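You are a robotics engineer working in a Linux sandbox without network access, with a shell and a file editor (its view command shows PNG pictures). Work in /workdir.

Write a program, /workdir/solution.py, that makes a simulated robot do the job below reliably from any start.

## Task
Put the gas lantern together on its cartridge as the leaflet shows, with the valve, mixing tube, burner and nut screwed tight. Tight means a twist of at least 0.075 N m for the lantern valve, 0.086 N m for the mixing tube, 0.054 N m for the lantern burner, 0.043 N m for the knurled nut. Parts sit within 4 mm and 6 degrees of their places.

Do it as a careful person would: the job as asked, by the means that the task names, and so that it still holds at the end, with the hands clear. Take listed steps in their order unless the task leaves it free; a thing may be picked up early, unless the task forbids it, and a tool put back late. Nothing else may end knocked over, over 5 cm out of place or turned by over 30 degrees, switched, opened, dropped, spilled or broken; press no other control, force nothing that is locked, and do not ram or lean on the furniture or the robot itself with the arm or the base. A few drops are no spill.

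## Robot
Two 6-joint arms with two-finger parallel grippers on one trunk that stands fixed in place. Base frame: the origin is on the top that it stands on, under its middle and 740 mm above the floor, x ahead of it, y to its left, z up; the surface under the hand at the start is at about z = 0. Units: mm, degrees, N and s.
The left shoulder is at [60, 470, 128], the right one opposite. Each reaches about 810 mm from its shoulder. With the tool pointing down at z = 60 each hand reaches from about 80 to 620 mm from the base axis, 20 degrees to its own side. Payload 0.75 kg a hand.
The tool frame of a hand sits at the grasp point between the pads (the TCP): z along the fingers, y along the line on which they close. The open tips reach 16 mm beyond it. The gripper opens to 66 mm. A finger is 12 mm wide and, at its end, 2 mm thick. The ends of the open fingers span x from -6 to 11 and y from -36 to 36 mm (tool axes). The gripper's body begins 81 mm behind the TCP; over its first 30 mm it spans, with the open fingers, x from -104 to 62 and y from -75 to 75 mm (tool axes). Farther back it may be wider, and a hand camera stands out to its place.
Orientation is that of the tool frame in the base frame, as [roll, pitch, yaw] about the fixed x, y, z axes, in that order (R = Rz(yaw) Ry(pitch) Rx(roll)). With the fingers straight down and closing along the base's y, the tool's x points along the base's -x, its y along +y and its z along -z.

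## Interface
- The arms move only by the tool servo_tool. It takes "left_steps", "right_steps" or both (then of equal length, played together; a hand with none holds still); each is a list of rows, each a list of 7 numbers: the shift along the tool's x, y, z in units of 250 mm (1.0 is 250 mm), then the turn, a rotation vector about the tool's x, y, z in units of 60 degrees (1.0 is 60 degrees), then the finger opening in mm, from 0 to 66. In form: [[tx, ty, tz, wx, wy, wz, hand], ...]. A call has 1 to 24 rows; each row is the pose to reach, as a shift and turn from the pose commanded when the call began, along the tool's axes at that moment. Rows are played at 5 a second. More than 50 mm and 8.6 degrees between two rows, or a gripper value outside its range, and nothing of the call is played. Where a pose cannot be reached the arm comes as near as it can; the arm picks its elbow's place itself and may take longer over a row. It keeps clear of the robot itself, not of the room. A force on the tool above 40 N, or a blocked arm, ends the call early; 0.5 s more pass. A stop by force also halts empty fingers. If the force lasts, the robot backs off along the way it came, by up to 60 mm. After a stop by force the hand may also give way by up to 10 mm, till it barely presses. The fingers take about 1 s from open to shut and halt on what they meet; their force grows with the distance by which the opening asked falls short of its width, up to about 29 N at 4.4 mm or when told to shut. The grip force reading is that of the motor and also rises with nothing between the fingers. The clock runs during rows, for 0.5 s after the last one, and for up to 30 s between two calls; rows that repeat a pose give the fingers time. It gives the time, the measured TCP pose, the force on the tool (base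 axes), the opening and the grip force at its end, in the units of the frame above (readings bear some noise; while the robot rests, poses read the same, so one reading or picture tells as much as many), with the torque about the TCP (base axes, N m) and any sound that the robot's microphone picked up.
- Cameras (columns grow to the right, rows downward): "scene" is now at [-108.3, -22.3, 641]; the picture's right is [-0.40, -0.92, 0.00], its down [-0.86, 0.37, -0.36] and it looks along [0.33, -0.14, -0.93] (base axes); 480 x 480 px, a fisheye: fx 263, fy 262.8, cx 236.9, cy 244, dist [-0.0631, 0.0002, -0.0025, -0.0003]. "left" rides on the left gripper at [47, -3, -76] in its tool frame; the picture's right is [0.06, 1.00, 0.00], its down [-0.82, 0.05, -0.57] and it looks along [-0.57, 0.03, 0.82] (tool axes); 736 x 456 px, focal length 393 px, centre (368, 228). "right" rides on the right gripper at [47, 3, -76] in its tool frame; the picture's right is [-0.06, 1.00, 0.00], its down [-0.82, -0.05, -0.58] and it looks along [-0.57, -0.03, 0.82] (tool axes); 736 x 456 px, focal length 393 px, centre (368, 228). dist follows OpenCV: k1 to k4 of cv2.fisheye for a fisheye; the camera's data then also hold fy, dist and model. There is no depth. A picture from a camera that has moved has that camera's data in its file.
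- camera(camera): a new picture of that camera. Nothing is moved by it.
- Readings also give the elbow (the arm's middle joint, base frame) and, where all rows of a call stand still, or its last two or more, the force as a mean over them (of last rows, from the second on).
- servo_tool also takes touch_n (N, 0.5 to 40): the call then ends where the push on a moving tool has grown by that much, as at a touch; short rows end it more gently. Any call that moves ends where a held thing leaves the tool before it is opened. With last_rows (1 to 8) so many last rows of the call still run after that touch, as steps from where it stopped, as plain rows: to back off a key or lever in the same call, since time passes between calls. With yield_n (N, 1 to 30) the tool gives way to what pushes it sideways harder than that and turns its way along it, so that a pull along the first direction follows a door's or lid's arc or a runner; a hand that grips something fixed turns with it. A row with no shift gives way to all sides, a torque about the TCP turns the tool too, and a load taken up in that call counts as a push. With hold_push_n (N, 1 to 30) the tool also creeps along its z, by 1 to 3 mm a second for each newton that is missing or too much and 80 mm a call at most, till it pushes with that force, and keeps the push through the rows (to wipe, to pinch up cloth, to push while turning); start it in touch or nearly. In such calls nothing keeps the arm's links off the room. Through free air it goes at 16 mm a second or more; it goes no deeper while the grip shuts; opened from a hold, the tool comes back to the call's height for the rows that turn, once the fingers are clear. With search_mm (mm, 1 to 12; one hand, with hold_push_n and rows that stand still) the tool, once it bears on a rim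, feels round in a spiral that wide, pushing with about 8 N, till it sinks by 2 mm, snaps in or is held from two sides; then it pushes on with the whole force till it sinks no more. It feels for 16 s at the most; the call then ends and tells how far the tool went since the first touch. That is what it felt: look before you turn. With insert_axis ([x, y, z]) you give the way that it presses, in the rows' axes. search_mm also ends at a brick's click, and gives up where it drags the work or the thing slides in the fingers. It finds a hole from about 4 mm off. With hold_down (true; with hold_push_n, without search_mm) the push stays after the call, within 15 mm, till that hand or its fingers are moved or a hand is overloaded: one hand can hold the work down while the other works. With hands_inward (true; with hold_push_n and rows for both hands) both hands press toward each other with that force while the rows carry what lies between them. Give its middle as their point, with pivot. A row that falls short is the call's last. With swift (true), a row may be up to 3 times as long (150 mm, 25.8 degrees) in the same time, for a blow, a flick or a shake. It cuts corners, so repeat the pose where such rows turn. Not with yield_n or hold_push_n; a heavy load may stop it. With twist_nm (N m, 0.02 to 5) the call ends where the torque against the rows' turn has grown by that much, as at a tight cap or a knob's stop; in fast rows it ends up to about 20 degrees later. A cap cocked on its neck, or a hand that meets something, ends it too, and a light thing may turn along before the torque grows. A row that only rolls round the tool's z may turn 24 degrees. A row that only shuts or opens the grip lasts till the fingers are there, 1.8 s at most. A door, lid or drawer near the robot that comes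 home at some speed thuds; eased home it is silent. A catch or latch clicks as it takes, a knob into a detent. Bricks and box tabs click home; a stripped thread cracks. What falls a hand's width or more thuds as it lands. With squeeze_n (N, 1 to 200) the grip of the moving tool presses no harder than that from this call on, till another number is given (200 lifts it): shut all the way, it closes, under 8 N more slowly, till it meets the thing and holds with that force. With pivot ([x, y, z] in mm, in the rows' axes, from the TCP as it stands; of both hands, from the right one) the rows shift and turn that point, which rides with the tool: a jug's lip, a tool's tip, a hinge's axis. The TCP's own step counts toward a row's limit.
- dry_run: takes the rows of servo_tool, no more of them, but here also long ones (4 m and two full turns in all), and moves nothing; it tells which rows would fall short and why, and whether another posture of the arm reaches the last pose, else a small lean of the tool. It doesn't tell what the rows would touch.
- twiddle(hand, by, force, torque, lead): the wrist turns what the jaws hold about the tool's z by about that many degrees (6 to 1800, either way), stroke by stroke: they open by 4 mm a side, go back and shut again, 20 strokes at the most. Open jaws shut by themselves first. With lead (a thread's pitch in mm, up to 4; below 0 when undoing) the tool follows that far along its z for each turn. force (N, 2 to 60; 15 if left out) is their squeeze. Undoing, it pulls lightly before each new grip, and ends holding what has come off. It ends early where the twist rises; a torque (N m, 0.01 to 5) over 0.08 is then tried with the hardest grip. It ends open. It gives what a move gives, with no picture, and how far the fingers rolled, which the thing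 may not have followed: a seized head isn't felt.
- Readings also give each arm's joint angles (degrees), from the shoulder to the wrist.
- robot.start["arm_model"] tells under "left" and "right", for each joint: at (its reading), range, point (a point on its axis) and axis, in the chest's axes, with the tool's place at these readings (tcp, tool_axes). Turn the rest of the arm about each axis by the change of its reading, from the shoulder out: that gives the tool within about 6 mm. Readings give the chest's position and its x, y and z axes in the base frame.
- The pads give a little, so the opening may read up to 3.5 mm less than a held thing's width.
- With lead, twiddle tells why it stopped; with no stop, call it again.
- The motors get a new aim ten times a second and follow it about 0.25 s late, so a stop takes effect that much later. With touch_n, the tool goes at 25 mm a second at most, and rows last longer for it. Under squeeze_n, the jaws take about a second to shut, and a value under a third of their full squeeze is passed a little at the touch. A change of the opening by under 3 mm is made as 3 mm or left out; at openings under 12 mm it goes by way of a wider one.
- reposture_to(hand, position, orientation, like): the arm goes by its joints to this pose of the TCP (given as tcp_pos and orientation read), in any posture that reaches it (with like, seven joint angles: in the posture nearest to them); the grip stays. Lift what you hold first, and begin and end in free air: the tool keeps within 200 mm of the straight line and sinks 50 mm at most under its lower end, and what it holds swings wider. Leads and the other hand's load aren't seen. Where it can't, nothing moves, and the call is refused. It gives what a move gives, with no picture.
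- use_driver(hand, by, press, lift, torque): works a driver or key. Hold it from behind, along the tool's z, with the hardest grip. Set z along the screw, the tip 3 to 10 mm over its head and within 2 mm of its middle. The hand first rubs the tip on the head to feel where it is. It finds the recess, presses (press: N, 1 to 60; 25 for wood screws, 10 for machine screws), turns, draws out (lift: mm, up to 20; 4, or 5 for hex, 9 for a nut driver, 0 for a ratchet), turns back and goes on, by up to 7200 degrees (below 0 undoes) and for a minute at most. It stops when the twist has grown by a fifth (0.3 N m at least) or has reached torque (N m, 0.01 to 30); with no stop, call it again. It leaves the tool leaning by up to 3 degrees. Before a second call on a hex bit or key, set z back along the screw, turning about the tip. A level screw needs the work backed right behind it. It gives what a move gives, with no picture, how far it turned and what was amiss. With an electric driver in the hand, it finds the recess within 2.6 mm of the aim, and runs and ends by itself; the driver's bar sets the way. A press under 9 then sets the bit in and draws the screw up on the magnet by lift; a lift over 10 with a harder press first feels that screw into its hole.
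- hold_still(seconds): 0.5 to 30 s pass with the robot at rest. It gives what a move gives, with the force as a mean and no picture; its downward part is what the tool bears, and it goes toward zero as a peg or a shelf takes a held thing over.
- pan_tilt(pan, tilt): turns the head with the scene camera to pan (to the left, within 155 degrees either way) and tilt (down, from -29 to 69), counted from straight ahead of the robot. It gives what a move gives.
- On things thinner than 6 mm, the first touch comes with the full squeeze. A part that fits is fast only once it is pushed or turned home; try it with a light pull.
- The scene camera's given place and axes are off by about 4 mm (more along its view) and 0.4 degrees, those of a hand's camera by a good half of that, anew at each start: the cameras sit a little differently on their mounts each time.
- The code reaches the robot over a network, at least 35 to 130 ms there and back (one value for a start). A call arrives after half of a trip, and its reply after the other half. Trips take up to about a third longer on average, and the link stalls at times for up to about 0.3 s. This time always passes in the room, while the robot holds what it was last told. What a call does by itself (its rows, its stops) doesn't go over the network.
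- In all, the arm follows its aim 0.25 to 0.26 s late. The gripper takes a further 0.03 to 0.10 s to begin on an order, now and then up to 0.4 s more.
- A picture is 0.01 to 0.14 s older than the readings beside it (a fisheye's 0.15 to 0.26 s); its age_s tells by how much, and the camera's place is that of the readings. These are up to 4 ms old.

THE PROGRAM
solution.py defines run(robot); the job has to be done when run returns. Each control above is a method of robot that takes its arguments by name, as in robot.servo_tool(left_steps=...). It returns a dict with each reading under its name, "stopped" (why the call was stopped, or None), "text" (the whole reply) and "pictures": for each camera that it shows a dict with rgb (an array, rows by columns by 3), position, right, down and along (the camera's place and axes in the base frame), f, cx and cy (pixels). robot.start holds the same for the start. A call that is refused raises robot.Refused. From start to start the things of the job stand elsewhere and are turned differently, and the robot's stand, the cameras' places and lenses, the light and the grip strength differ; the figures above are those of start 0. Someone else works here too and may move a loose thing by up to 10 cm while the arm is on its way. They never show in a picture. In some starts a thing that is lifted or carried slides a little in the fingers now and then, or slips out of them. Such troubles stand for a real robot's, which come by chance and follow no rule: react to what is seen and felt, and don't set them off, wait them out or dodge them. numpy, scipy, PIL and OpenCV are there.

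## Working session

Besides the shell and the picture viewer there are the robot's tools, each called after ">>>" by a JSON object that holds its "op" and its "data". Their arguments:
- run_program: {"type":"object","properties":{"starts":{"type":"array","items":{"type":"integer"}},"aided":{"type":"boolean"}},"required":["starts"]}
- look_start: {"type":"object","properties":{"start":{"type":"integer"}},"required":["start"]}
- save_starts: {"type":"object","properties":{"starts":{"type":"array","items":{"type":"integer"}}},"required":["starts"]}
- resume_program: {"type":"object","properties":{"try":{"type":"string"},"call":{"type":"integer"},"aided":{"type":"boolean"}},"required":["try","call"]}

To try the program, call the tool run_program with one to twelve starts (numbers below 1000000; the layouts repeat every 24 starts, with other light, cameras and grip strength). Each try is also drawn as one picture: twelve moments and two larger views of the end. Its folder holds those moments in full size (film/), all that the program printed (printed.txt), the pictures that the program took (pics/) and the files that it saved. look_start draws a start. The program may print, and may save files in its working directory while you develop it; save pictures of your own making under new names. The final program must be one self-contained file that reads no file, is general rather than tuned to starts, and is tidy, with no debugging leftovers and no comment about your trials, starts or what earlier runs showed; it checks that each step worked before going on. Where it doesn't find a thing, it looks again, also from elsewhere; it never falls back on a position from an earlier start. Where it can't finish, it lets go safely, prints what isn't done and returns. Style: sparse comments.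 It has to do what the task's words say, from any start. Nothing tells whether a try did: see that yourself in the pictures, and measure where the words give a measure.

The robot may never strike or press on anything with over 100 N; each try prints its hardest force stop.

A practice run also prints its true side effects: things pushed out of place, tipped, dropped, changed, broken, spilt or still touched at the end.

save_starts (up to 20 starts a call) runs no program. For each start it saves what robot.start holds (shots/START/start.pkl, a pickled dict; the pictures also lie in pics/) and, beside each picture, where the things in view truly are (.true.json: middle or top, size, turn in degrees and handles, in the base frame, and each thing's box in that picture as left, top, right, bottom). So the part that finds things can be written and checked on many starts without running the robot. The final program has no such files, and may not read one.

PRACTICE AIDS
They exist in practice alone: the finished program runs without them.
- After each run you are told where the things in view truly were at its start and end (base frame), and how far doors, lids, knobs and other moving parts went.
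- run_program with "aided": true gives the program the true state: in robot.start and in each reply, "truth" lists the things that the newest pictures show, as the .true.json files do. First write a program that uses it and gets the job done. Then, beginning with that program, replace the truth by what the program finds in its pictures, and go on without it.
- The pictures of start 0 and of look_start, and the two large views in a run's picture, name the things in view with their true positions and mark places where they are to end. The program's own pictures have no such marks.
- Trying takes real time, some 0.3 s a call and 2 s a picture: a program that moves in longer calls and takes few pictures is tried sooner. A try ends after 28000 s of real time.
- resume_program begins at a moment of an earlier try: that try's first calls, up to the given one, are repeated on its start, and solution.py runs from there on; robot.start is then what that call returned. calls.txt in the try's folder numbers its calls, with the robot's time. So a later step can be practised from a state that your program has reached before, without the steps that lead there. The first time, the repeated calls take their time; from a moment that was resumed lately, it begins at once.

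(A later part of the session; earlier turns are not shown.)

```bash
cd /workdir && cat src/a_geom.py src/b_vision.py
```

```text
"""Puts the gas lantern together on its cartridge.

The outlines of the parts are fitted to the hand cameras' pictures. One filter follows where the parts
are and how far the arms truly lie from their readings; the arms are steered by that estimate.
Lengths are in mm, angles in radians, poses are 4 x 4 matrices.
"""
from itertools import product

import cv2
import numpy as np

DEG = np.pi / 180
UP = np.array([0, 0, 1.])


# ---------------------------------------------------------------- poses

def rot(v):
    return cv2.Rodrigues(np.asarray(v, float))[0]


def rotvec(R):
    v = np.array([R[2, 1] - R[1, 2], R[0, 2] - R[2, 0], R[1, 0] - R[0, 1]]) / 2
    s, c = np.linalg.norm(v), (np.trace(R) - 1) / 2
    return v * np.arctan2(s, c) / max(s, 1e-12) if c > -.99 else cv2.Rodrigues(R)[0].ravel()


def pose(t=(0, 0, 0), R=np.eye(3)):
    T = np.eye(4)
    T[:3, :3], T[:3, 3] = R, t
    return T


def inv(T):
    return pose(-T[:3, :3].T @ T[:3, 3], T[:3, :3].T)


def apply(T, P):
    return P @ T[:3, :3].T + T[:3, 3]


def moved(T, d):
    """T shifted by d[:3] and turned about its own origin by d[3:]."""
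    return pose(T[:3, 3] + d[:3], rot(d[3:]) @ T[:3, :3])


def gap(A, B):
    """The move that takes B to A."""
    return np.r_[A[:3, 3] - B[:3, 3], rotvec(A[:3, :3] @ B[:3, :3].T)]


def raised(T, z):
    return pose(z * UP) @ T


def skew(v):
    return np.array([[0, -v[2], v[1]], [v[2], 0, -v[0]], [-v[1], v[0], 0]])


def unit(v):
    return v / np.maximum(np.linalg.norm(v, axis=-1, keepdims=True), 1e-9)


def bearing(v):
    return np.arctan2(v[1], v[0])


def toward(angle):
    return np.array([np.cos(angle), np.sin(angle), 0])


def wrap(angle, period=2 * np.pi):
    return (angle + period / 2) % period - period / 2


def squared(columns):
    u, _, vt = np.linalg.svd(np.array(columns, float).T)
    return u @ vt


def spread(xy=0., z=0., tilt=0., yaw=0.):
    """Standard deviations of a pose, from mm and degrees."""
    return np.array([xy, xy, z, tilt * DEG, tilt * DEG, yaw * DEG])


# ---------------------------------------------------------------- shapes

class Lathe:
    """A body of revolution, from closed anticlockwise (r, z) outlines; marks are further circles."""

    def __init__(self, *outlines, marks=(), crease=25, clear=False):
        corners, sides = [], []
        for line in outlines:
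            line = np.array(line, float)
            run = np.roll(line, -1, 0) - line
            normal = unit(np.c_[run[:, 1], -run[:, 0]])
            for i, (r, z) in enumerate(line):
                if r > 0:
                    sharp = normal[i] @ normal[i - 1] < np.cos(crease * DEG)
                    corners.append([r, z, *normal[i - 1], *normal[i], sharp])
                if r > 0 or run[i, 0] > 0:
                    sides.append([r, z, *run[i], *normal[i]])
        corners += [[r, z, nr, nz, nr, nz, 1] for r, z, nr, nz in marks]
        self.corners, self.sides, self.clear = np.array(corners), np.array(sides), clear
        self.radius, self.height = self.corners[:, :2].max(0)

    def hides(self, P, eye):
        hit = np.zeros(len(P), bool)
        if self.clear:
            return hit
        D = eye - P
        r, z, dr, dz = self.sides.T[:4]
        dz = np.where(np.abs(dz) < 1e-3, 1e-3, dz)
        a0, a1 = r + dr / dz * (P[:, 2:] - z), dr / dz * D[:, 2:]
        A = (D[:, :2] ** 2).sum(1)[:, None] - a1 ** 2
        B = (P[:, :2] * D[:, :2]).sum(1)[:, None] - a0 * a1
        disc = B * B - A * ((P[:, :2] ** 2).sum(1)[:, None] - a0 ** 2)
        for sign in (1, -1):
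            t = (-B + sign * np.sqrt(np.maximum(disc, 0))) / np.where(np.abs(A) < 1e-9, 1e-9, A)
            along = (P[:, 2:] + t * D[:, 2:] - z) / dz
            hit |= ((disc > 0) & (t > 0) & (t < 1) & (along >= 0) & (along <= 1)).any(1)
        return hit

    def edges(self, eye, step):
        """Points and tangents of the creases and silhouettes that are seen from eye."""
        rows = []
        for i, (r, z, ar, az, br, bz, sharp) in enumerate(self.corners):
            n = max(10, int(2 * np.pi * r / step))
            a = (np.arange(n) + .37 * i) * 2 * np.pi / n
            out = eye[0] * np.cos(a) + eye[1] * np.sin(a) - r
            front, back = out * ar + (eye[2] - z) * az > 0, out * br + (eye[2] - z) * bz > 0
            a = a[front | back if sharp else front != back]
            rows.append(np.column_stack([a, np.tile([r, z, 0, 1, 0, ar + br, az + bz], (len(a), 1))]))
        for r, z, dr, dz, nr, nz in self.sides[self.sides[:, 4] > 1e-3]:
            cos = (r - nz * (eye[2] - z) / nr) / max(np.hypot(*eye[:2]), 1e-6)
            n = int(np.hypot(dr, dz) / step + .5)
            if abs(cos) < 1 and n:
                rows += [[[bearing(eye) + sign * np.arccos(cos), r + k * dr, z + k * dz, dr, 0, dz, nr, nz]]
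                         for sign in (1, -1) for k in (np.arange(n) + .5) / n]
        a, r, z, tr, ta, tz, nr, nz = np.vstack(rows).T
        c, s = np.cos(a), np.sin(a)
        P = np.c_[r * c, r * s, z]
        seen = ~self.hides(P + .15 * unit(np.c_[nr * c, nr * s, nz]), eye)
        return P[seen], unit(np.c_[tr * c - ta * s, tr * s + ta * c, tz])[seen]


def along_segments(A, B, step):
    n = (np.linalg.norm(B - A, axis=1) / step).astype(int)
    i = np.repeat(np.arange(len(A)), n)
    share = (np.arange(len(i)) - np.repeat(np.cumsum(n) - n, n) + 1) / (n[i] + 1)
    return A[i] + share[:, None] * (B - A)[i], unit(B - A)[i], i


class Prisms:
    """Convex solids, each given as (number of corners, angle of the first, (r, z) sections)."""

    def __init__(self, *solids):
        lines, self.solids = [], []
        for n, first, sections in solids:
            a = first * DEG + np.arange(n) * 2 * np.pi / n
            rings = [np.c_[r * np.cos(a), r * np.sin(a), np.full(n, z)] for r, z in sections]
            walls = [unit(np.cross(np.roll(lo, -1, 0) - lo, hi - lo)) for lo, hi in zip(rings, rings[1:])]
            faces = [np.tile(-UP, (n, 1))] + walls + [np.tile(UP, (n, 1))]
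            for k, ring in enumerate(rings):
                lines += zip(ring, np.roll(ring, -1, 0), faces[k], faces[k + 1])
            for k, wall in enumerate(walls):
                lines += zip(rings[k], rings[k + 1], np.roll(wall, 1, 0), wall)
            N = np.vstack(walls + [UP, -UP])
            self.solids.append((N, (N * np.vstack(rings[:-1] + [rings[-1][0], rings[0][0]])).sum(1)))
        self.lines = np.array(lines)
        self.radius, self.height = np.hypot(*self.lines[:, 0, :2].T).max(), self.lines[:, 0, 2].max()

    def hides(self, P, eye):
        hit = np.zeros(len(P), bool)
        for N, level in self.solids:
            rate = (eye - P) @ N.T
            t = (level - P @ N.T) / np.where(np.abs(rate) < 1e-9, 1e-9, rate)
            hit |= np.maximum(np.where(rate < 0, t, 0).max(1), 0) < np.minimum(np.where(rate >= 0, t, 1).min(1), 1)
        return hit

    def edges(self, eye, step):
        lines = self.lines[((eye - self.lines[:, :1]) * self.lines[:, 2:]).sum(2).max(1) > 0]
        P, T, i = along_segments(lines[:, 0], lines[:, 1], step)
        seen = ~self.hides(P + .15 * (lines[i, 2] + lines[i, 3]), eye)
        return P[seen], T[seen]


class Joined:
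    """Two shapes as one."""

    def __init__(self, a, b):
        self.pairs, self.radius, self.height = ((a, b), (b, a)), max(a.radius, b.radius), max(a.height, b.height)

    def hides(self, P, eye):
        return np.any([shape.hides(P, eye) for shape, _ in self.pairs], 0)

    def edges(self, eye, step):
        rows = [np.hstack(shape.edges(eye, step)) for shape, _ in self.pairs]
        return np.hsplit(np.vstack([r[~other.hides(r[:, :3], eye)] for r, (_, other) in zip(rows, self.pairs)]), 2)


class Fingers:
    """The fingers' sharp edges and their outlines in the tool frame, at one opening."""
    LINES = np.array([[(7.5, .09, 16), (-1.66, .01, 16)], [(-1.66, .01, 16), (-23.5, 6.04, -45)],
                      [(8.4, 2.51, 15), (15.73, 17.8, -20.97)]])
    OUTLINE = np.array([(7.5, 0, 16.5), (-3, 0, 16.5), (-27, 6.5, -48), (-27, 60, -48), (30, 60, -48),
                        (29, 18, -45), (19.5, 20, -36), (7.5, 1.5, 16.5)])
    radius, height = 30, 0

    def __init__(self, width):
        self.lines = np.vstack([(self.LINES + [0, width / 2, 0]) * [1, s, 1] for s in (1, -1)])
        self.outlines = [(self.OUTLINE + [0, width / 2, 0]) * [1, s, 1] for s in (1, -1)]

    def edges(self, eye, step):
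        return along_segments(self.lines[:, 0], self.lines[:, 1], step)[:2]


def wire(r, z):
    return [(r + 1.7 * np.cos(a), z + 1.7 * np.sin(a)) for a in np.arange(8) * np.pi / 4]


SHAPES = {
    'cartridge': Lathe([(0, 0), (56.8, 0), (56.8, 2.1), (57.1, 2.1), (57.1, 11.7), (54.2, 11.7), (54.2, 55.8),
                        (49.3, 67), (36.2, 76.5), (17, 81.3), (17, 85.7), (4.8, 85.7), (4.8, 91.6), (3.9, 94.7),
                        (0, 94.7)], marks=[(11.85, 85.7, 0, 1)], crease=40),
    'valve': Lathe([(0, 0), (15.2, 0), (16, 1), (16, 28.6), (15.1, 30), (7.8, 30), (7.8, 42.7), (7.5, 43.7),
                    (4.1, 43.7), (4.1, 20), (0, 20)], crease=30),
    'holder': Prisms((4, 45, [(31.2, 0), (31.2, 11.7)]), (6, 0, [(6.5, 11.7), (6.5, 22.4), (4.2, 24.9)])),
    'jet': Joined(Prisms((6, 0, [(6.44, 9.15), (6.44, 18.6), (4.08, 20.45)])),
                  Lathe([(0, 0), (3.93, 0), (3.93, 9.05), (0, 9.05)])),
    'seat': Lathe([(8.45, 0), (41.9, 0), (41.9, 14.45), (39.9, 14.45), (39.9, 2.1), (33, 2.1), (33, 8.5),
                   (31.4, 8.5), (31.4, 2.1), (8.45, 2.1)]),
    'tube': Lathe([(0, 0), (13.75, 0), (13.75, 23.2), (12.05, 27.7), (6.95, 29.9), (6.95, 45.9), (4.7, 45.9),
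                   (4.7, 52.9), (3.9, 54.7), (0, 54.7)], crease=28),
    'burner': Lathe([(0, 0), (11.9, 0), (11.9, 16.8), (11, 18.5), (3, 18.5), (3, 92.6), (1.95, 94), (0, 94)],
                    marks=[(3, 84.4, 1, 0)], crease=35),
    'mantle': Lathe([(3.5, 0), (8.4, 0), (14, 5), (14, 23.8), (9.9, 30), (3.5, 30)], crease=30),
    'guard': Lathe(wire(36.2, 1.7), wire(36.2, 38), wire(36.2, 70.2)),
    'globe': Lathe([(27.5, 0), (29.9, 0), (29.9, 99.8), (27.5, 99.8)], clear=True),
    'shield': Lathe([(3.35, 0), (32.5, 0), (32.5, 2), (11.1, 3.5), (11.1, 12.8), (9.9, 13.5), (3.35, 13.5)]),
    'hood': Lathe([(3.45, 0), (47.1, 0), (47.1, 1.4), (18, 12.7), (18, 22.7), (16, 24.8), (3.45, 24.8)]),
    'nut': Lathe([(0, 0), (12.9, 0), (12.9, 13.1), (10.3, 17), (5.5, 19.6), (0, 20)],
                 marks=[(12.9, 13.1, 1, .5)], crease=60),
}


# ---------------------------------------------------------------- pictures

class View:
    """One picture; points are given in its camera's frame."""

    def __init__(self, picture):
        self.picture, self.rgb = picture, np.ascontiguousarray(picture['rgb'])
        self.f, self.centre = float(picture['f']), np.array([picture['cx'], picture['cy']], np.float32) - .5
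        self.dist = picture.get('dist')
        self.given = pose(picture['position'], squared([picture['right'], picture['down'], picture['along']]))
        self.size = np.array(self.rgb.shape[1::-1])
        self.smooth = cv2.GaussianBlur(self.rgb.astype(np.float32), (0, 0), .7)
        self.blind = np.ones(self.rgb.shape[:2], np.uint8)
        self.blind[3:-3, 3:-3] = 0
        self.maps = None

    def halved(self):
        half = View(dict(self.picture, rgb=cv2.resize(self.rgb, None, fx=.5, fy=.5, interpolation=cv2.INTER_AREA),
                         **{key: self.picture[key] / 2 for key in ('f', 'cx', 'cy')}))
        half.blind |= self.blind[::2, ::2]
        return half

    def greens(self):
        """The picture's green tint alone, in which glass stands out."""
        r, g, b = cv2.GaussianBlur(self.smooth + 8, (0, 0), 1).transpose(2, 0, 1)
        tint = g / np.sqrt(r * b)
        green = View(dict(self.picture, rgb=np.dstack([100 * (tint / np.median(tint)) ** 8] * 3)))
        green.blind = self.blind
        return green

    def project(self, X):
        u = X[..., :2] / np.maximum(X[..., 2:], 1)
        if self.dist is not None:
            r = np.maximum(np.linalg.norm(u, axis=-1, keepdims=True), 1e-6)
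            a = np.arctan(r)
            u = u / r * a * (1 + a * a * (float(self.dist[0]) + a * a * float(self.dist[1] + self.dist[2])))
        return u * self.f + self.centre

    def pixel(self, u):
        u = np.clip(u + .5, 0, self.size - 1).astype(np.int32)
        return u[..., 1], u[..., 0]

    def tint(self, X):
        r, g, b = np.log(self.smooth[self.pixel(self.project(X))] + 8).T
        return np.c_[(r + g + b) / 3, r - b, g - (r + b) / 2]

    def cover(self, outlines):
        mask = np.zeros_like(self.blind)
        for X in outlines:
            cv2.fillPoly(mask, [self.project(X).round().astype(np.int32)], 1)
        self.blind |= cv2.dilate(mask, np.ones((11, 11), np.uint8))

    def outline(self, shape, T, pixels, others=()):
        """A shape's edge samples: points, picture points and normals, and which of them are in sight."""
        P, tangent = shape.edges(inv(T)[:3, 3], pixels * np.linalg.norm(apply(T, shape.height / 2 * UP)) / self.f)
        X = apply(T, P)
        u = self.project(X)
        run = unit(self.project(apply(T, P + .1 * tangent)) - u)
        # Edges that fall on one another count once.
        free = np.zeros(len(X), bool)
        free[np.unique(np.round(u / (.6 * pixels)) @ [1, 1e4], return_index=True)[1]] = True
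        free &= X[:, 2] > 20
        for other, S in others:
            free[free] = ~other.hides(apply(inv(S), X[free]), inv(S)[:3, 3])
        return X[free], u[free], (run[:, ::-1] * [1, -1])[free], self.blind[self.pixel(u[free])] == 0

    def edge_maps(self):
        """Edge strength, for each of eight directions."""
        if self.maps is None:
            coarse = self.dist is None
            image = cv2.GaussianBlur(np.sqrt(self.rgb.astype(np.float32) + 8) * 20, (0, 0), 1.1 if coarse else .6)
            gx, gy = cv2.Sobel(image, -1, 1, 0) / 8, cv2.Sobel(image, -1, 0, 1) / 8
            e = np.array([np.linalg.norm(gx * float(np.cos(a)) + gy * float(np.sin(a)), axis=2)
                          for a in np.arange(8) * np.pi / 8])
            e = np.maximum(e - .8 * np.roll(e, 4, 0), 0)
            self.maps = np.array([cv2.GaussianBlur(m, (0, 0), 1.2 if coarse else .5) for m in e / (e + 3)])
            self.maps -= .8 * cv2.GaussianBlur(self.maps.mean(0), (0, 0), 5)
            self.maps[:, self.blind > 0] = .03
        return self.maps

    def match(self, u, normal, reach):
        """Offset and strength of the best edge along each normal."""
        d = np.arange(-reach - .5, reach + .75, .5)
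        line = u[:, None] + d[:, None] * normal[:, None]
        aside = (normal[:, ::-1] * [-1, 1])[:, None]
        rgb = sum(cv2.remap(self.smooth, (line + k * aside).astype(np.float32), None, cv2.INTER_LINEAR,
                            borderMode=cv2.BORDER_REPLICATE) for k in (-1.5, 0, 1.5)) / 3
        g = np.linalg.norm(rgb[:, 2:] - rgb[:, :-2], axis=2) * np.sqrt(40 / (rgb.mean((1, 2)) + 15))[:, None]
        a, b, c, d = g[:, :-2], g[:, 1:-1], g[:, 2:], d[2:-2]
        peak = np.where((b >= a) & (b > c), b, 0)
        j = np.argmax(peak / (peak + 6) * np.exp(-.5 * (d / (.6 * reach)) ** 2), 1)
        a, b, c, peak = (m[np.arange(len(u)), j] for m in (a, b, c, peak))
        return d[j] + .5 * np.clip(.5 * (a - c) / np.minimum(a - 2 * b + c, -1e-6), -.5, .5), peak

    def slopes(self, X, normal, T):
        """How the edge points move along their normals with the pose."""
        g = np.c_[normal, -(normal * X[:, :2]).sum(1) / X[:, 2]] * self.f / X[:, 2:]
        return np.c_[g, np.cross(X - T[:3, 3], g)]


def samples(n):
    """Evenly scattered points in the six-dimensional cube from -1 to 1."""
    return 2 * ((.5 + np.arange(n)[:, None] * 1.1127756842787055 ** -np.arange(1, 7)) % 1) - 1


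def scan(view, shape, T, cov, others=(), keep=3):
    """Tries the poses that cov allows around T; gives the best few as (score, pose)."""
    X, _, normal, _ = view.outline(shape, T, 4 if view.dist is None else 2, others)
    if len(X) < 12:
        return []
    pick = np.linspace(0, len(X) - 1, min(len(X), 130)).astype(int)
    X, normal = X[pick], normal[pick]
    root = np.linalg.cholesky(cov + 1e-12 * np.eye(6))
    _, pixels, axes = np.linalg.svd(view.slopes(X, normal, T) @ root / np.sqrt(len(X)), full_matrices=False)
    cells = np.maximum(pixels * (2.2 if view.dist is None else 4), 1)
    z = 2.4 * samples(int(min(np.prod(cells), 30000))) * (cells > 1)
    moves = (z @ axes @ root.T).astype(np.float32)
    direction = np.round(np.arctan2(normal[:, 1], normal[:, 0]) * 8 / np.pi).astype(int) % 8
    levers = np.array([np.c_[np.eye(3), -skew(x - T[:3, 3])] for x in X], np.float32).reshape(-1, 6).T
    shifts, score = [], []
    for chunk in np.array_split(moves, len(moves) // 3000 + 1):
        u = view.project(X.astype(np.float32) + (chunk @ levers).reshape(len(chunk), -1, 3))
        score.append(view.edge_maps()[(direction, *view.pixel(u))].mean(1))
        shifts.append(u[:, ::16])
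    score, shifts, best = np.concatenate(score), np.concatenate(shifts), []
    while len(best) < keep and score.max() > -1:
        i = np.argmax(score)
        best.append((score[i], moved(T, moves[i].astype(float))))
        score[np.abs(shifts - shifts[i]).max((1, 2)) < 6] = -1
    return best


class Fit:
    """A shape's pose fitted to a picture's edges from start, under the prior (mean, cov)."""

    def __init__(self, view, shape, start, mean, cov, others=()):
        self.T, self.score, self.count, self.share = start, 0., 0, 0.
        prior = np.linalg.inv(cov + 1e-12 * np.eye(6))
        for reach in (6, 4, 3, 2.5, 2.5):
            X, u, normal, seen = view.outline(shape, self.T, 3.5, others)
            if seen.sum() < 15:
                return
            off, strength = view.match(u[seen], normal[seen], reach)
            J, d = view.slopes(X[seen], normal[seen], self.T), np.zeros(6)
            for _ in range(3):
                w = (strength > 1.5) * strength / (strength + 6) / (1 + ((J @ d - off) * 5 / reach) ** 2)
                self.info = J.T @ (J * w[:, None])
                d = np.linalg.solve(self.info + prior, J.T @ (w * off) - prior @ gap(self.T, mean))
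            self.T, miss = moved(self.T, d), J @ d - off
        self.slope = J.T @ (w * miss)
        self.count, self.share = seen.sum(), seen.mean()
        self.score = np.mean(strength / (strength + 3) * np.exp(-.5 * (miss / .7) ** 2))
        self.merit = self.score * self.share ** .3 - .004 * gap(self.T, mean) @ prior @ gap(self.T, mean)


# Brightness, red against blue and green of each part, relative to the table.
TINTS = {
    'cartridge': (-.1, 1, .02), 'valve': (-.64, .44, .1), 'holder': (-.21, .67, .07), 'seat': (-.8, -.13, .3),
    'tube': (-.47, 1.09, .3), 'burner': (-.08, .03, 0), 'mantle': (.12, .07, 0), 'guard': (-.03, .01, 0),
    'globe': (-.12, -.01, .03), 'shield': (0, .04, 0), 'hood': (-.71, -.13, .3), 'nut': (-.29, 1.06, .3),
    'jet': (-.3, .8, .2),
}
CIRCLE = np.array([toward(a) for a in np.arange(12) * np.pi / 6])


def off_colour(view, name, T, table):
    """How badly the colours in and around a part at T suit that part standing on the table."""
    shape, wanted = SHAPES[name], np.array(TINTS[name])
    around = np.median(view.tint(apply(T, CIRCLE * (shape.radius + 14))), 0)
    inside = view.tint(apply(T, CIRCLE * shape.radius / 2 + UP * min(shape.height / 2, 15))).mean(0)
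    z = np.r_[(inside - around - wanted) / (np.array([.1, .025, .012]) + .18 * np.abs(wanted) + .03 * abs(wanted[1])),
              (around - table) / [.2, .12 if name == 'cartridge' else .03, .02]]
    return np.log1p(z @ z / 6)


def novelties(view, first, table):
    """The places on the table where a scene picture shows something that the first one did not, as (strength, spot)."""
    spots = np.mgrid[-55:520:5, -540:540:5, 10:11].T[0]
    X = apply(inv(view.given), spots.reshape(-1, 3))
    now = view.tint(X)
    new = np.minimum(*(np.linalg.norm((now - old) * [1, 1, 4], axis=1) for old in (first.tint(X), table)))
    new = cv2.GaussianBlur(np.minimum(new, .4).reshape(spots.shape[:2]), (0, 0), 1.5)
    peaks = (new == cv2.dilate(new, np.ones((9, 9)))) & (new > .06)
    return list(zip(new[peaks], spots[peaks] * [1., 1, 0]))


def find_leaflet(view, table):
    """The pose of the middle of the leaflet's foot, y pointing to its back; None if it isn't seen."""
    grey = np.log(view.smooth.mean(2) + 8) - table[0]
    pale = cv2.morphologyEx((grey > .17).astype(np.uint8), cv2.MORPH_CLOSE, np.ones((5, 5), np.uint8))
    bare = np.abs(grey + .15) < .3
    x, v, dx, dv = np.array([(x, 0, 0, 1) for x in np.linspace(-195, 195, 11)]
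                            + [(s * 210, v, -s, 0) for s in (1, -1) for v in range(15, 200, 30)]).T
    best = np.eye(4)
    for step, span, turns, margin in ((14, 650, np.arange(0, 360, 4), 14), (3, 24, np.arange(-5, 6), 6)):
        rims = [np.c_[x + k * dx, (v + k * dv) * .45, np.maximum(v + k * dv, 0) * .89] for k in (margin, -margin)]
        spots = best[:3, 3] + np.mgrid[-span:span:step, -span:span:step, :1].reshape(3, -1).T
        top = 0
        for R in [rot(turn * DEG * UP) @ best[:3, :3] for turn in turns]:
            facing = spots[unit(spots) @ R[:, 1] > .4]
            inner, outer = (view.pixel(view.project(apply(inv(view.given), facing[:, None] + rim @ R.T)))
                            for rim in rims)
            score = (pale[inner] * bare[outer]).mean(1)
            if score.max(initial=0) > top:
                top, best = score.max(), pose(facing[np.argmax(score)], R)
    return best if top > .55 else None


# ---------------------------------------------------------------- estimate

class Filter:
    """Kalman filter over the errors of all frames."""

    def __init__(self, frames=26):
        self.x, self.P, self.used = np.zeros(6 * frames), np.zeros((6 * frames, 6 * frames)), 0

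    def claim(self):
        self.used += 6
        return slice(self.used - 6, self.used)

    def forget(self, slot, sigma):
        self.x[slot] = self.P[slot] = self.P[:, slot] = 0
        self.loosen(slot, sigma)

    def loosen(self, slot, sigma):
        root = np.diag(sigma) if sigma.ndim == 1 else sigma
        self.P[slot, slot] += root @ root.T

    def relative(self, eye, frame):
        """The frame's pose as seen from eye, and its slopes with the state."""
        (A, JA), (B, JB) = eye.locate(), frame.locate()
        J, R = JB - JA, A[:3, :3].T
        return inv(A) @ B, np.vstack([R @ (J[:3] - skew(B[:3, 3]) @ J[3:]), R @ J[3:]])

    def absorb(self, eye, frame, fit, noise, gate=np.inf):
        """Takes a fit in, unless it disagrees with the estimate by more than gate."""
        damp = np.linalg.inv(np.eye(6) + fit.info @ noise)
        info, slope, before = damp @ fit.info, damp @ fit.slope, self.x.copy()
        for _ in range(3):
            T, H = self.relative(eye, frame)
            cov = H @ self.P @ H.T
            gain = np.linalg.inv(np.eye(6) + info @ cov)
            pull = gain @ (info @ (gap(T, fit.T) - H @ (self.x - before)) + slope)
            self.x = before - self.P @ H.T @ pull
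        self.surprise = pull @ (cov + noise) @ pull
        if self.surprise > gate:
            self.x = before
            return False
        self.P -= self.P @ H.T @ gain @ info @ H @ self.P
        self.P = (self.P + self.P.T) / 2
        return True


class Frame:
    """An uncertain pose in a parent frame."""

    def __init__(self, est, parent=None, T=np.eye(4), sigma=np.zeros(6)):
        self.est, self.slot = est, est.claim()
        self.put(parent, T, sigma)

    def put(self, parent, T, sigma):
        self.parent, self.rest = parent, T
        self.est.forget(self.slot, sigma)

    @property
    def local(self):
        return moved(self.rest, self.est.x[self.slot])

    @property
    def T(self):
        return self.locate()[0]

    def locate(self):
        """The pose in the base frame, and the twist that each state gives it."""
        T, J = self.parent.locate() if self.parent else (np.eye(4), np.zeros((6, len(self.est.x))))
        R, T = T[:3, :3], T @ self.local
        J[:, self.slot] = np.block([[R, skew(T[:3, 3]) @ R], [np.zeros((3, 3)), R]])
        return T, J
```

```bash
cd /workdir && cat src/c_arm.py
```

```text
# ---------------------------------------------------------------- arms

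SHOULDER, ROLL = np.eye(6)[[1, 5]]
STIFFNESS = 2e5  # of the shoulder, N mm a radian


class Trouble(Exception):
    """A step did not work."""


def hand_axes(heading, lean=0.):
    """Fingers down, the camera looking toward heading; lean tips the fingers that way."""
    return rot(heading * UP) @ rot([0, -lean, 0]) @ np.diag([-1, 1, -1.])


def heading_of(T):
    return bearing(T[:, 1]) - np.pi / 2


class Arm:
    """One arm. Joint angles are as read; poses are true ones, as far as the filter knows them."""
    JOINTS = [0, 1, 3, 4, 5, 6]

    def __init__(self, robot, est, side):
        self.robot, self.est, self.side = robot, est, side
        model, chest = robot.start['arm_model'][side], np.array(robot.start['chest position'])
        self.zero = np.radians(model['at'])[self.JOINTS]
        self.points, self.axes = np.array(model['point'])[self.JOINTS] + chest, unit(np.array(model['axis'])[self.JOINTS])
        self.home = pose(model['tcp'] + chest, squared(model['tool_axes']))
        self.low, self.high = np.radians(model['range'])[self.JOINTS].T + np.array([[2 * DEG], [-2 * DEG]])
        self.low[2] = 19 * DEG
        self.shoulder, self.sense = self.points[1], np.sign(self.axes[0, 2])
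        self.base = Frame(est, sigma=np.array([6, 2, 1, .1 * DEG, .2 * DEG, 0]))
        self.slot = est.claim()
        est.forget(self.slot, np.array([.6, .6, .6, 1.5, 2.5, 3]) * DEG)
        self.tool = Frame(est, self)
        self.held = self.hold = self.grasp = self.taken = self.heading = self.view = None
        self.parked = self.calibrated = False
        self.read(robot.start)
        self.aim, self.opening = self.q + self.friction(self.q)[0], min(self.width, 66.)
        mount = inv(self.chain(self.q)[0]) @ View(robot.start['pictures'][side]).given
        self.eye = Frame(est, self.tool, mount, spread(2, 2.5, .25, .25))

    def chain(self, q):
        """The nominal tool pose, and a point and the direction of each joint's axis."""
        R, t, P, A = np.eye(3), np.zeros(3), np.zeros((6, 3)), np.zeros((6, 3))
        for j in range(6):
            P[j], A[j] = R @ self.points[j] + t, R @ self.axes[j]
            R = R @ rot(self.axes[j] * (q[j] - self.zero[j]))
            t = P[j] - R @ self.points[j]
        return pose(t, R) @ self.home, P, A

    def slopes(self, q):
        T, P, A = self.chain(q)
        return T, np.c_[np.cross(A, T[:3, 3] - P), A].T

    def locate(self):
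        B, J = self.base.locate()
        T, P, A = self.chain(self.q + self.est.x[self.slot])
        A = A @ B[:3, :3].T
        J[:, self.slot] = np.c_[np.cross(apply(B, P), A), A].T
        return B @ T, J

    def at(self, q):
        return self.base.local @ self.chain(q + self.est.x[self.slot])[0]

    def above(self, T):
        return self.at(self.q)[2, 3] - T[2, 3]

    def solve(self, T, seed=None):
        """The joint angles that put the tool at T, or None."""
        T, offsets = inv(self.base.local) @ T, self.est.x[self.slot]
        if seed is None:
            waist = self.radial(T[:3, 3] - 200 * T[:3, 2])
            seed = np.r_[self.sense * waist, np.radians([10, 80, 0, 90]), self.sense * wrap(waist - heading_of(T))]
        q = seed.copy()
        for _ in range(14):
            now, J = self.slopes(q + offsets)
            miss = gap(T, now)
            if np.abs(miss * [1, 1, 1, 300, 300, 300]).max() < .02:
                return q
            step = np.linalg.lstsq(J, miss, rcond=None)[0]
            q = np.clip(q + step / max(1, np.abs(step).max() / .5), self.low, self.high)
        return None

    def within_reach(self, T):
        """T, with the tool leaning outward about its finger tips if the arm needs that."""
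        tips = apply(T, 16 * UP)
        for lean in range(0, 40, 2):
            leaning = pose(tips, rot(lean * DEG * toward(self.radial(tips) - np.pi / 2))) @ pose(-tips) @ T
            q = self.solve(leaning)
            if q is not None and q[2] > self.low[2] + DEG:
                return leaning
        raise Trouble('out of reach')

    def radial(self, point):
        return bearing(point - self.shoulder)

    def read(self, reply):
        """Takes in a reply; the tool's pose sharpens the rounded joint angles."""
        self.reply, self.width = reply, reply[self.side + '_gripper_width']
        roll, pitch, yaw = np.radians(reply[self.side + '_orientation'])
        told = pose(reply[self.side + '_tcp_pos'], rot([0, 0, yaw]) @ rot([0, pitch, 0]) @ rot([roll, 0, 0]))
        q = np.radians(reply[self.side + '_joint angles'])[self.JOINTS]
        T, J = self.slopes(q)
        weight = 1 / spread(.1, .1, .04, .04)
        self.q = q + np.linalg.lstsq(np.vstack([J * weight[:, None], np.eye(6) / (.035 * DEG)]),
                                     np.r_[gap(told, T) * weight, np.zeros(6)], rcond=None)[0]
        self.est.forget(self.tool.slot, spread(.12, .15, .035, .035))

    def friction(self, q):
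        """Middle and half width of the band by which each joint trails its command."""
        reach = np.linalg.norm((self.chain(q)[1][4] - self.shoulder)[:2])
        return (np.array([0, .45 - .0037 * reach, -.38, 0, 0, 0]) * DEG,
                np.array([.08, .22 + .0019 * reach, .17, .13, .06, .12]) * DEG)

    def play(self, steps, aim, **options):
        """Plays rows that end at aim; tells why they were cut short, if they were."""
        try:
            self.read(self.robot.servo_tool(**{self.side + '_steps': steps}, **options))
        except self.robot.Refused as refusal:
            raise Trouble(refusal)
        stopped = self.reply['stopped'] or ('out of reach' if 'out of reach' in self.reply['text'] else None)
        self.aim = self.q.copy() if stopped else aim
        return stopped

    def send(self, aims, opening=None, **options):
        """Commands the joints along aims."""
        if opening is not None:
            self.opening = float(np.clip(opening, 0, 66))
        rows = []
        for a, b in zip([self.aim] + list(aims), aims):
            rates = np.array([self.slopes(q)[1] @ (b - a) for q in np.linspace(a, b, 5)])
            n = int(max(np.linalg.norm(rates[:, :3], axis=1).max() / 38, np.abs(b - a)[:5].max() / (5 * DEG),
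                        np.linalg.norm(rates[:, 3:], axis=1).max() / (7 * DEG))) + 1
            rows += [a + (b - a) * (k + 1) / n for k in range(n)]
        for k in range(0, len(rows), 24):
            back = inv(self.chain(self.aim)[0])
            steps = [gap(back @ self.chain(q)[0], np.eye(4)) for q in rows[k:k + 24]]
            steps = [[*(d[:3] / 250).tolist(), *(d[3:] / (60 * DEG)).tolist(), self.opening] for d in steps]
            stopped = self.play(steps, rows[k:k + 24][-1], **options)
            if stopped:
                raise Trouble(stopped)

    def follow(self, path, opening=None):
        """Leads the joints along path, commanding ahead of their friction."""
        begin = last = self.q
        aims = []
        for q in path:
            middle, half = self.friction(q)
            side = np.sign(q - last) * (np.abs(q - last) > .04 * DEG)
            if not aims:
                aims.append(last + self.friction(last)[0] + side * half)
            aims.append(q + middle + side * half)
            begin, last = last, q
        self.send(aims + aims[-1:], opening)
        miss = (self.q - last) * (np.abs(last - begin) > .3 * DEG)
        self.aim = self.aim + miss * np.clip(np.abs(miss) / DEG, .25, 1)

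    def glide(self, T, step=12.):
        """Goes straight to T."""
        start, path = self.at(self.q), [self.q]
        d = gap(T, start)
        n = int(max(np.linalg.norm(d[:3]) / step, np.linalg.norm(d[3:]) / (6 * DEG))) + 1
        for k in range(n):
            S = moved(start, d * (k + 1) / n)
            q = self.solve(S, path[-1])
            path.append(self.solve(self.within_reach(S), path[-1]) if q is None and k < n - 1 else q)
            if path[-1] is None:
                raise Trouble('out of reach')
        self.follow(path[1:])

    def poise(self, T, point, tries=4):
        """Gets ready to come down to T by the shoulder alone; a fading shake frees the other joints of friction."""
        goal = self.solve(T, self.q)
        if goal is None:
            raise Trouble('out of reach')
        # A nearly straight elbow follows its aim only loosely.
        loose = np.clip(55 * DEG / goal[2], 1, 1.6) ** 2
        J = self.slopes(goal)[1]
        hover, (middle, half) = goal + SHOULDER * 4 * loose / J[2, 1], self.friction(goal)
        shake = np.array([.35, 0, .6, -.6 * np.sign(J[:2, 0] @ J[:2, 3]), -.7 * np.sign(J[:2, 2] @ J[:2, 4]), .4])
        for _ in range(tries):
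            off = hover[1] - self.q[1]
            rows = [hover + middle + SHOULDER * np.sign(off) * half[1]] * 2 if abs(off * J[2, 1]) > 1.5 else []
            self.send(rows + [hover + middle + k * shake * DEG for k in (1, -.85, .7, -.55, .4, -.3, .2, -.1, 0)])
            self.aim = self.aim + .8 * (self.q - hover) / [1, 1, loose, 1, loose, 1] * (1 - SHOULDER * (.6 if rows else 1))
            miss = apply(T, point) - apply(self.at(self.q + SHOULDER * (goal[1] - self.q[1])), point)
            log('   poise', miss, (self.q - hover) / DEG)  #D
            if np.linalg.norm(miss[:2]) < .5 * loose and abs((hover[1] - self.q[1]) * J[2, 1]) < 3 * loose:
                break

    def sink(self, depth, push=0., rows=4):
        """Lowers the tool by the shoulder alone; what it meets is pressed by about push (N) more."""
        lever = self.slopes(self.q)[1][2, 1]
        middle, half = self.friction(self.q)
        edge = self.q[1] + middle[1] + half[1]
        ends = np.linspace(edge, edge - (depth + push * lever ** 2 / STIFFNESS) / lever, rows)
        self.send([self.aim + SHOULDER * (end - self.aim[1]) for end in [*ends, ends[-1]]])

    def roll(self, angle, step=20 * DEG, **options):
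        """Turns the hand about its own z; tells whether the twist stopped it."""
        n = int(np.ceil(abs(angle) / step))
        for k in range(0, n, 22):
            turns = angle / n * np.arange(1, min(22, n - k) + 1)
            steps = [[0, 0, 0, 0, 0, float(turn / (60 * DEG)), self.opening] for turn in [*turns, turns[-1]]]
            stopped = self.play(steps, self.aim + ROLL * self.sense * turns[-1], **options)
            if stopped and 'torque' not in stopped:
                raise Trouble(stopped)
            if stopped:
                return True
        return False

    @property
    def rolled(self):
        return self.sense * self.q[5]

    def twist(self):
        """The torque with which the hand turns clockwise."""
        return -self.chain(self.q)[0][:3, 2] @ self.robot.hold_still(seconds=.8)[self.side + '_wrist_torque']

    def ease(self):
        """Stops pressing."""
        self.send([self.q + self.friction(self.q)[0]] * 2)

    def grip(self, opening, rows=5, **options):
        self.send([self.aim] * rows, opening, **options)

    def body(self, opening=None):
        """Points that outline the fingers and the hand, in the tool frame."""
        half = (self.opening if opening is None else opening) / 2
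        fingers = [(x, s * (half + y), z) for s in (1, -1) for z, xs, y in
                   ((16, (-2, 8), 2), (-2, (-9, 12), 10), (-21, (-16, 0, 17), 19), (-45, (-24, -7, 10, 28), 26),
                    (-65, (-24, -7, 10, 28), 34)) for x in xs]
        rail = [(x, y, -81) for x in range(-36, 37, 18) for y in np.linspace(-75, 75, 9)]
        spine = [(x, y, -81) for x in (-104, -87, -70, -53, 62) for y in (-34, -17, 0, 17, 34)]
        upper = [(x, y, z) for x, y in ((-36, 75), (36, 75), (0, 75), (-104, 34), (-104, 0), (62, 34), (62, 0))
                 for y in {y, -y} for z in (-115, -150)]
        return np.array(fingers + rail + spine + upper + [(47, y, -68) for y in (-18, 0, 18)] + [(0, 0, -200)], float)
```

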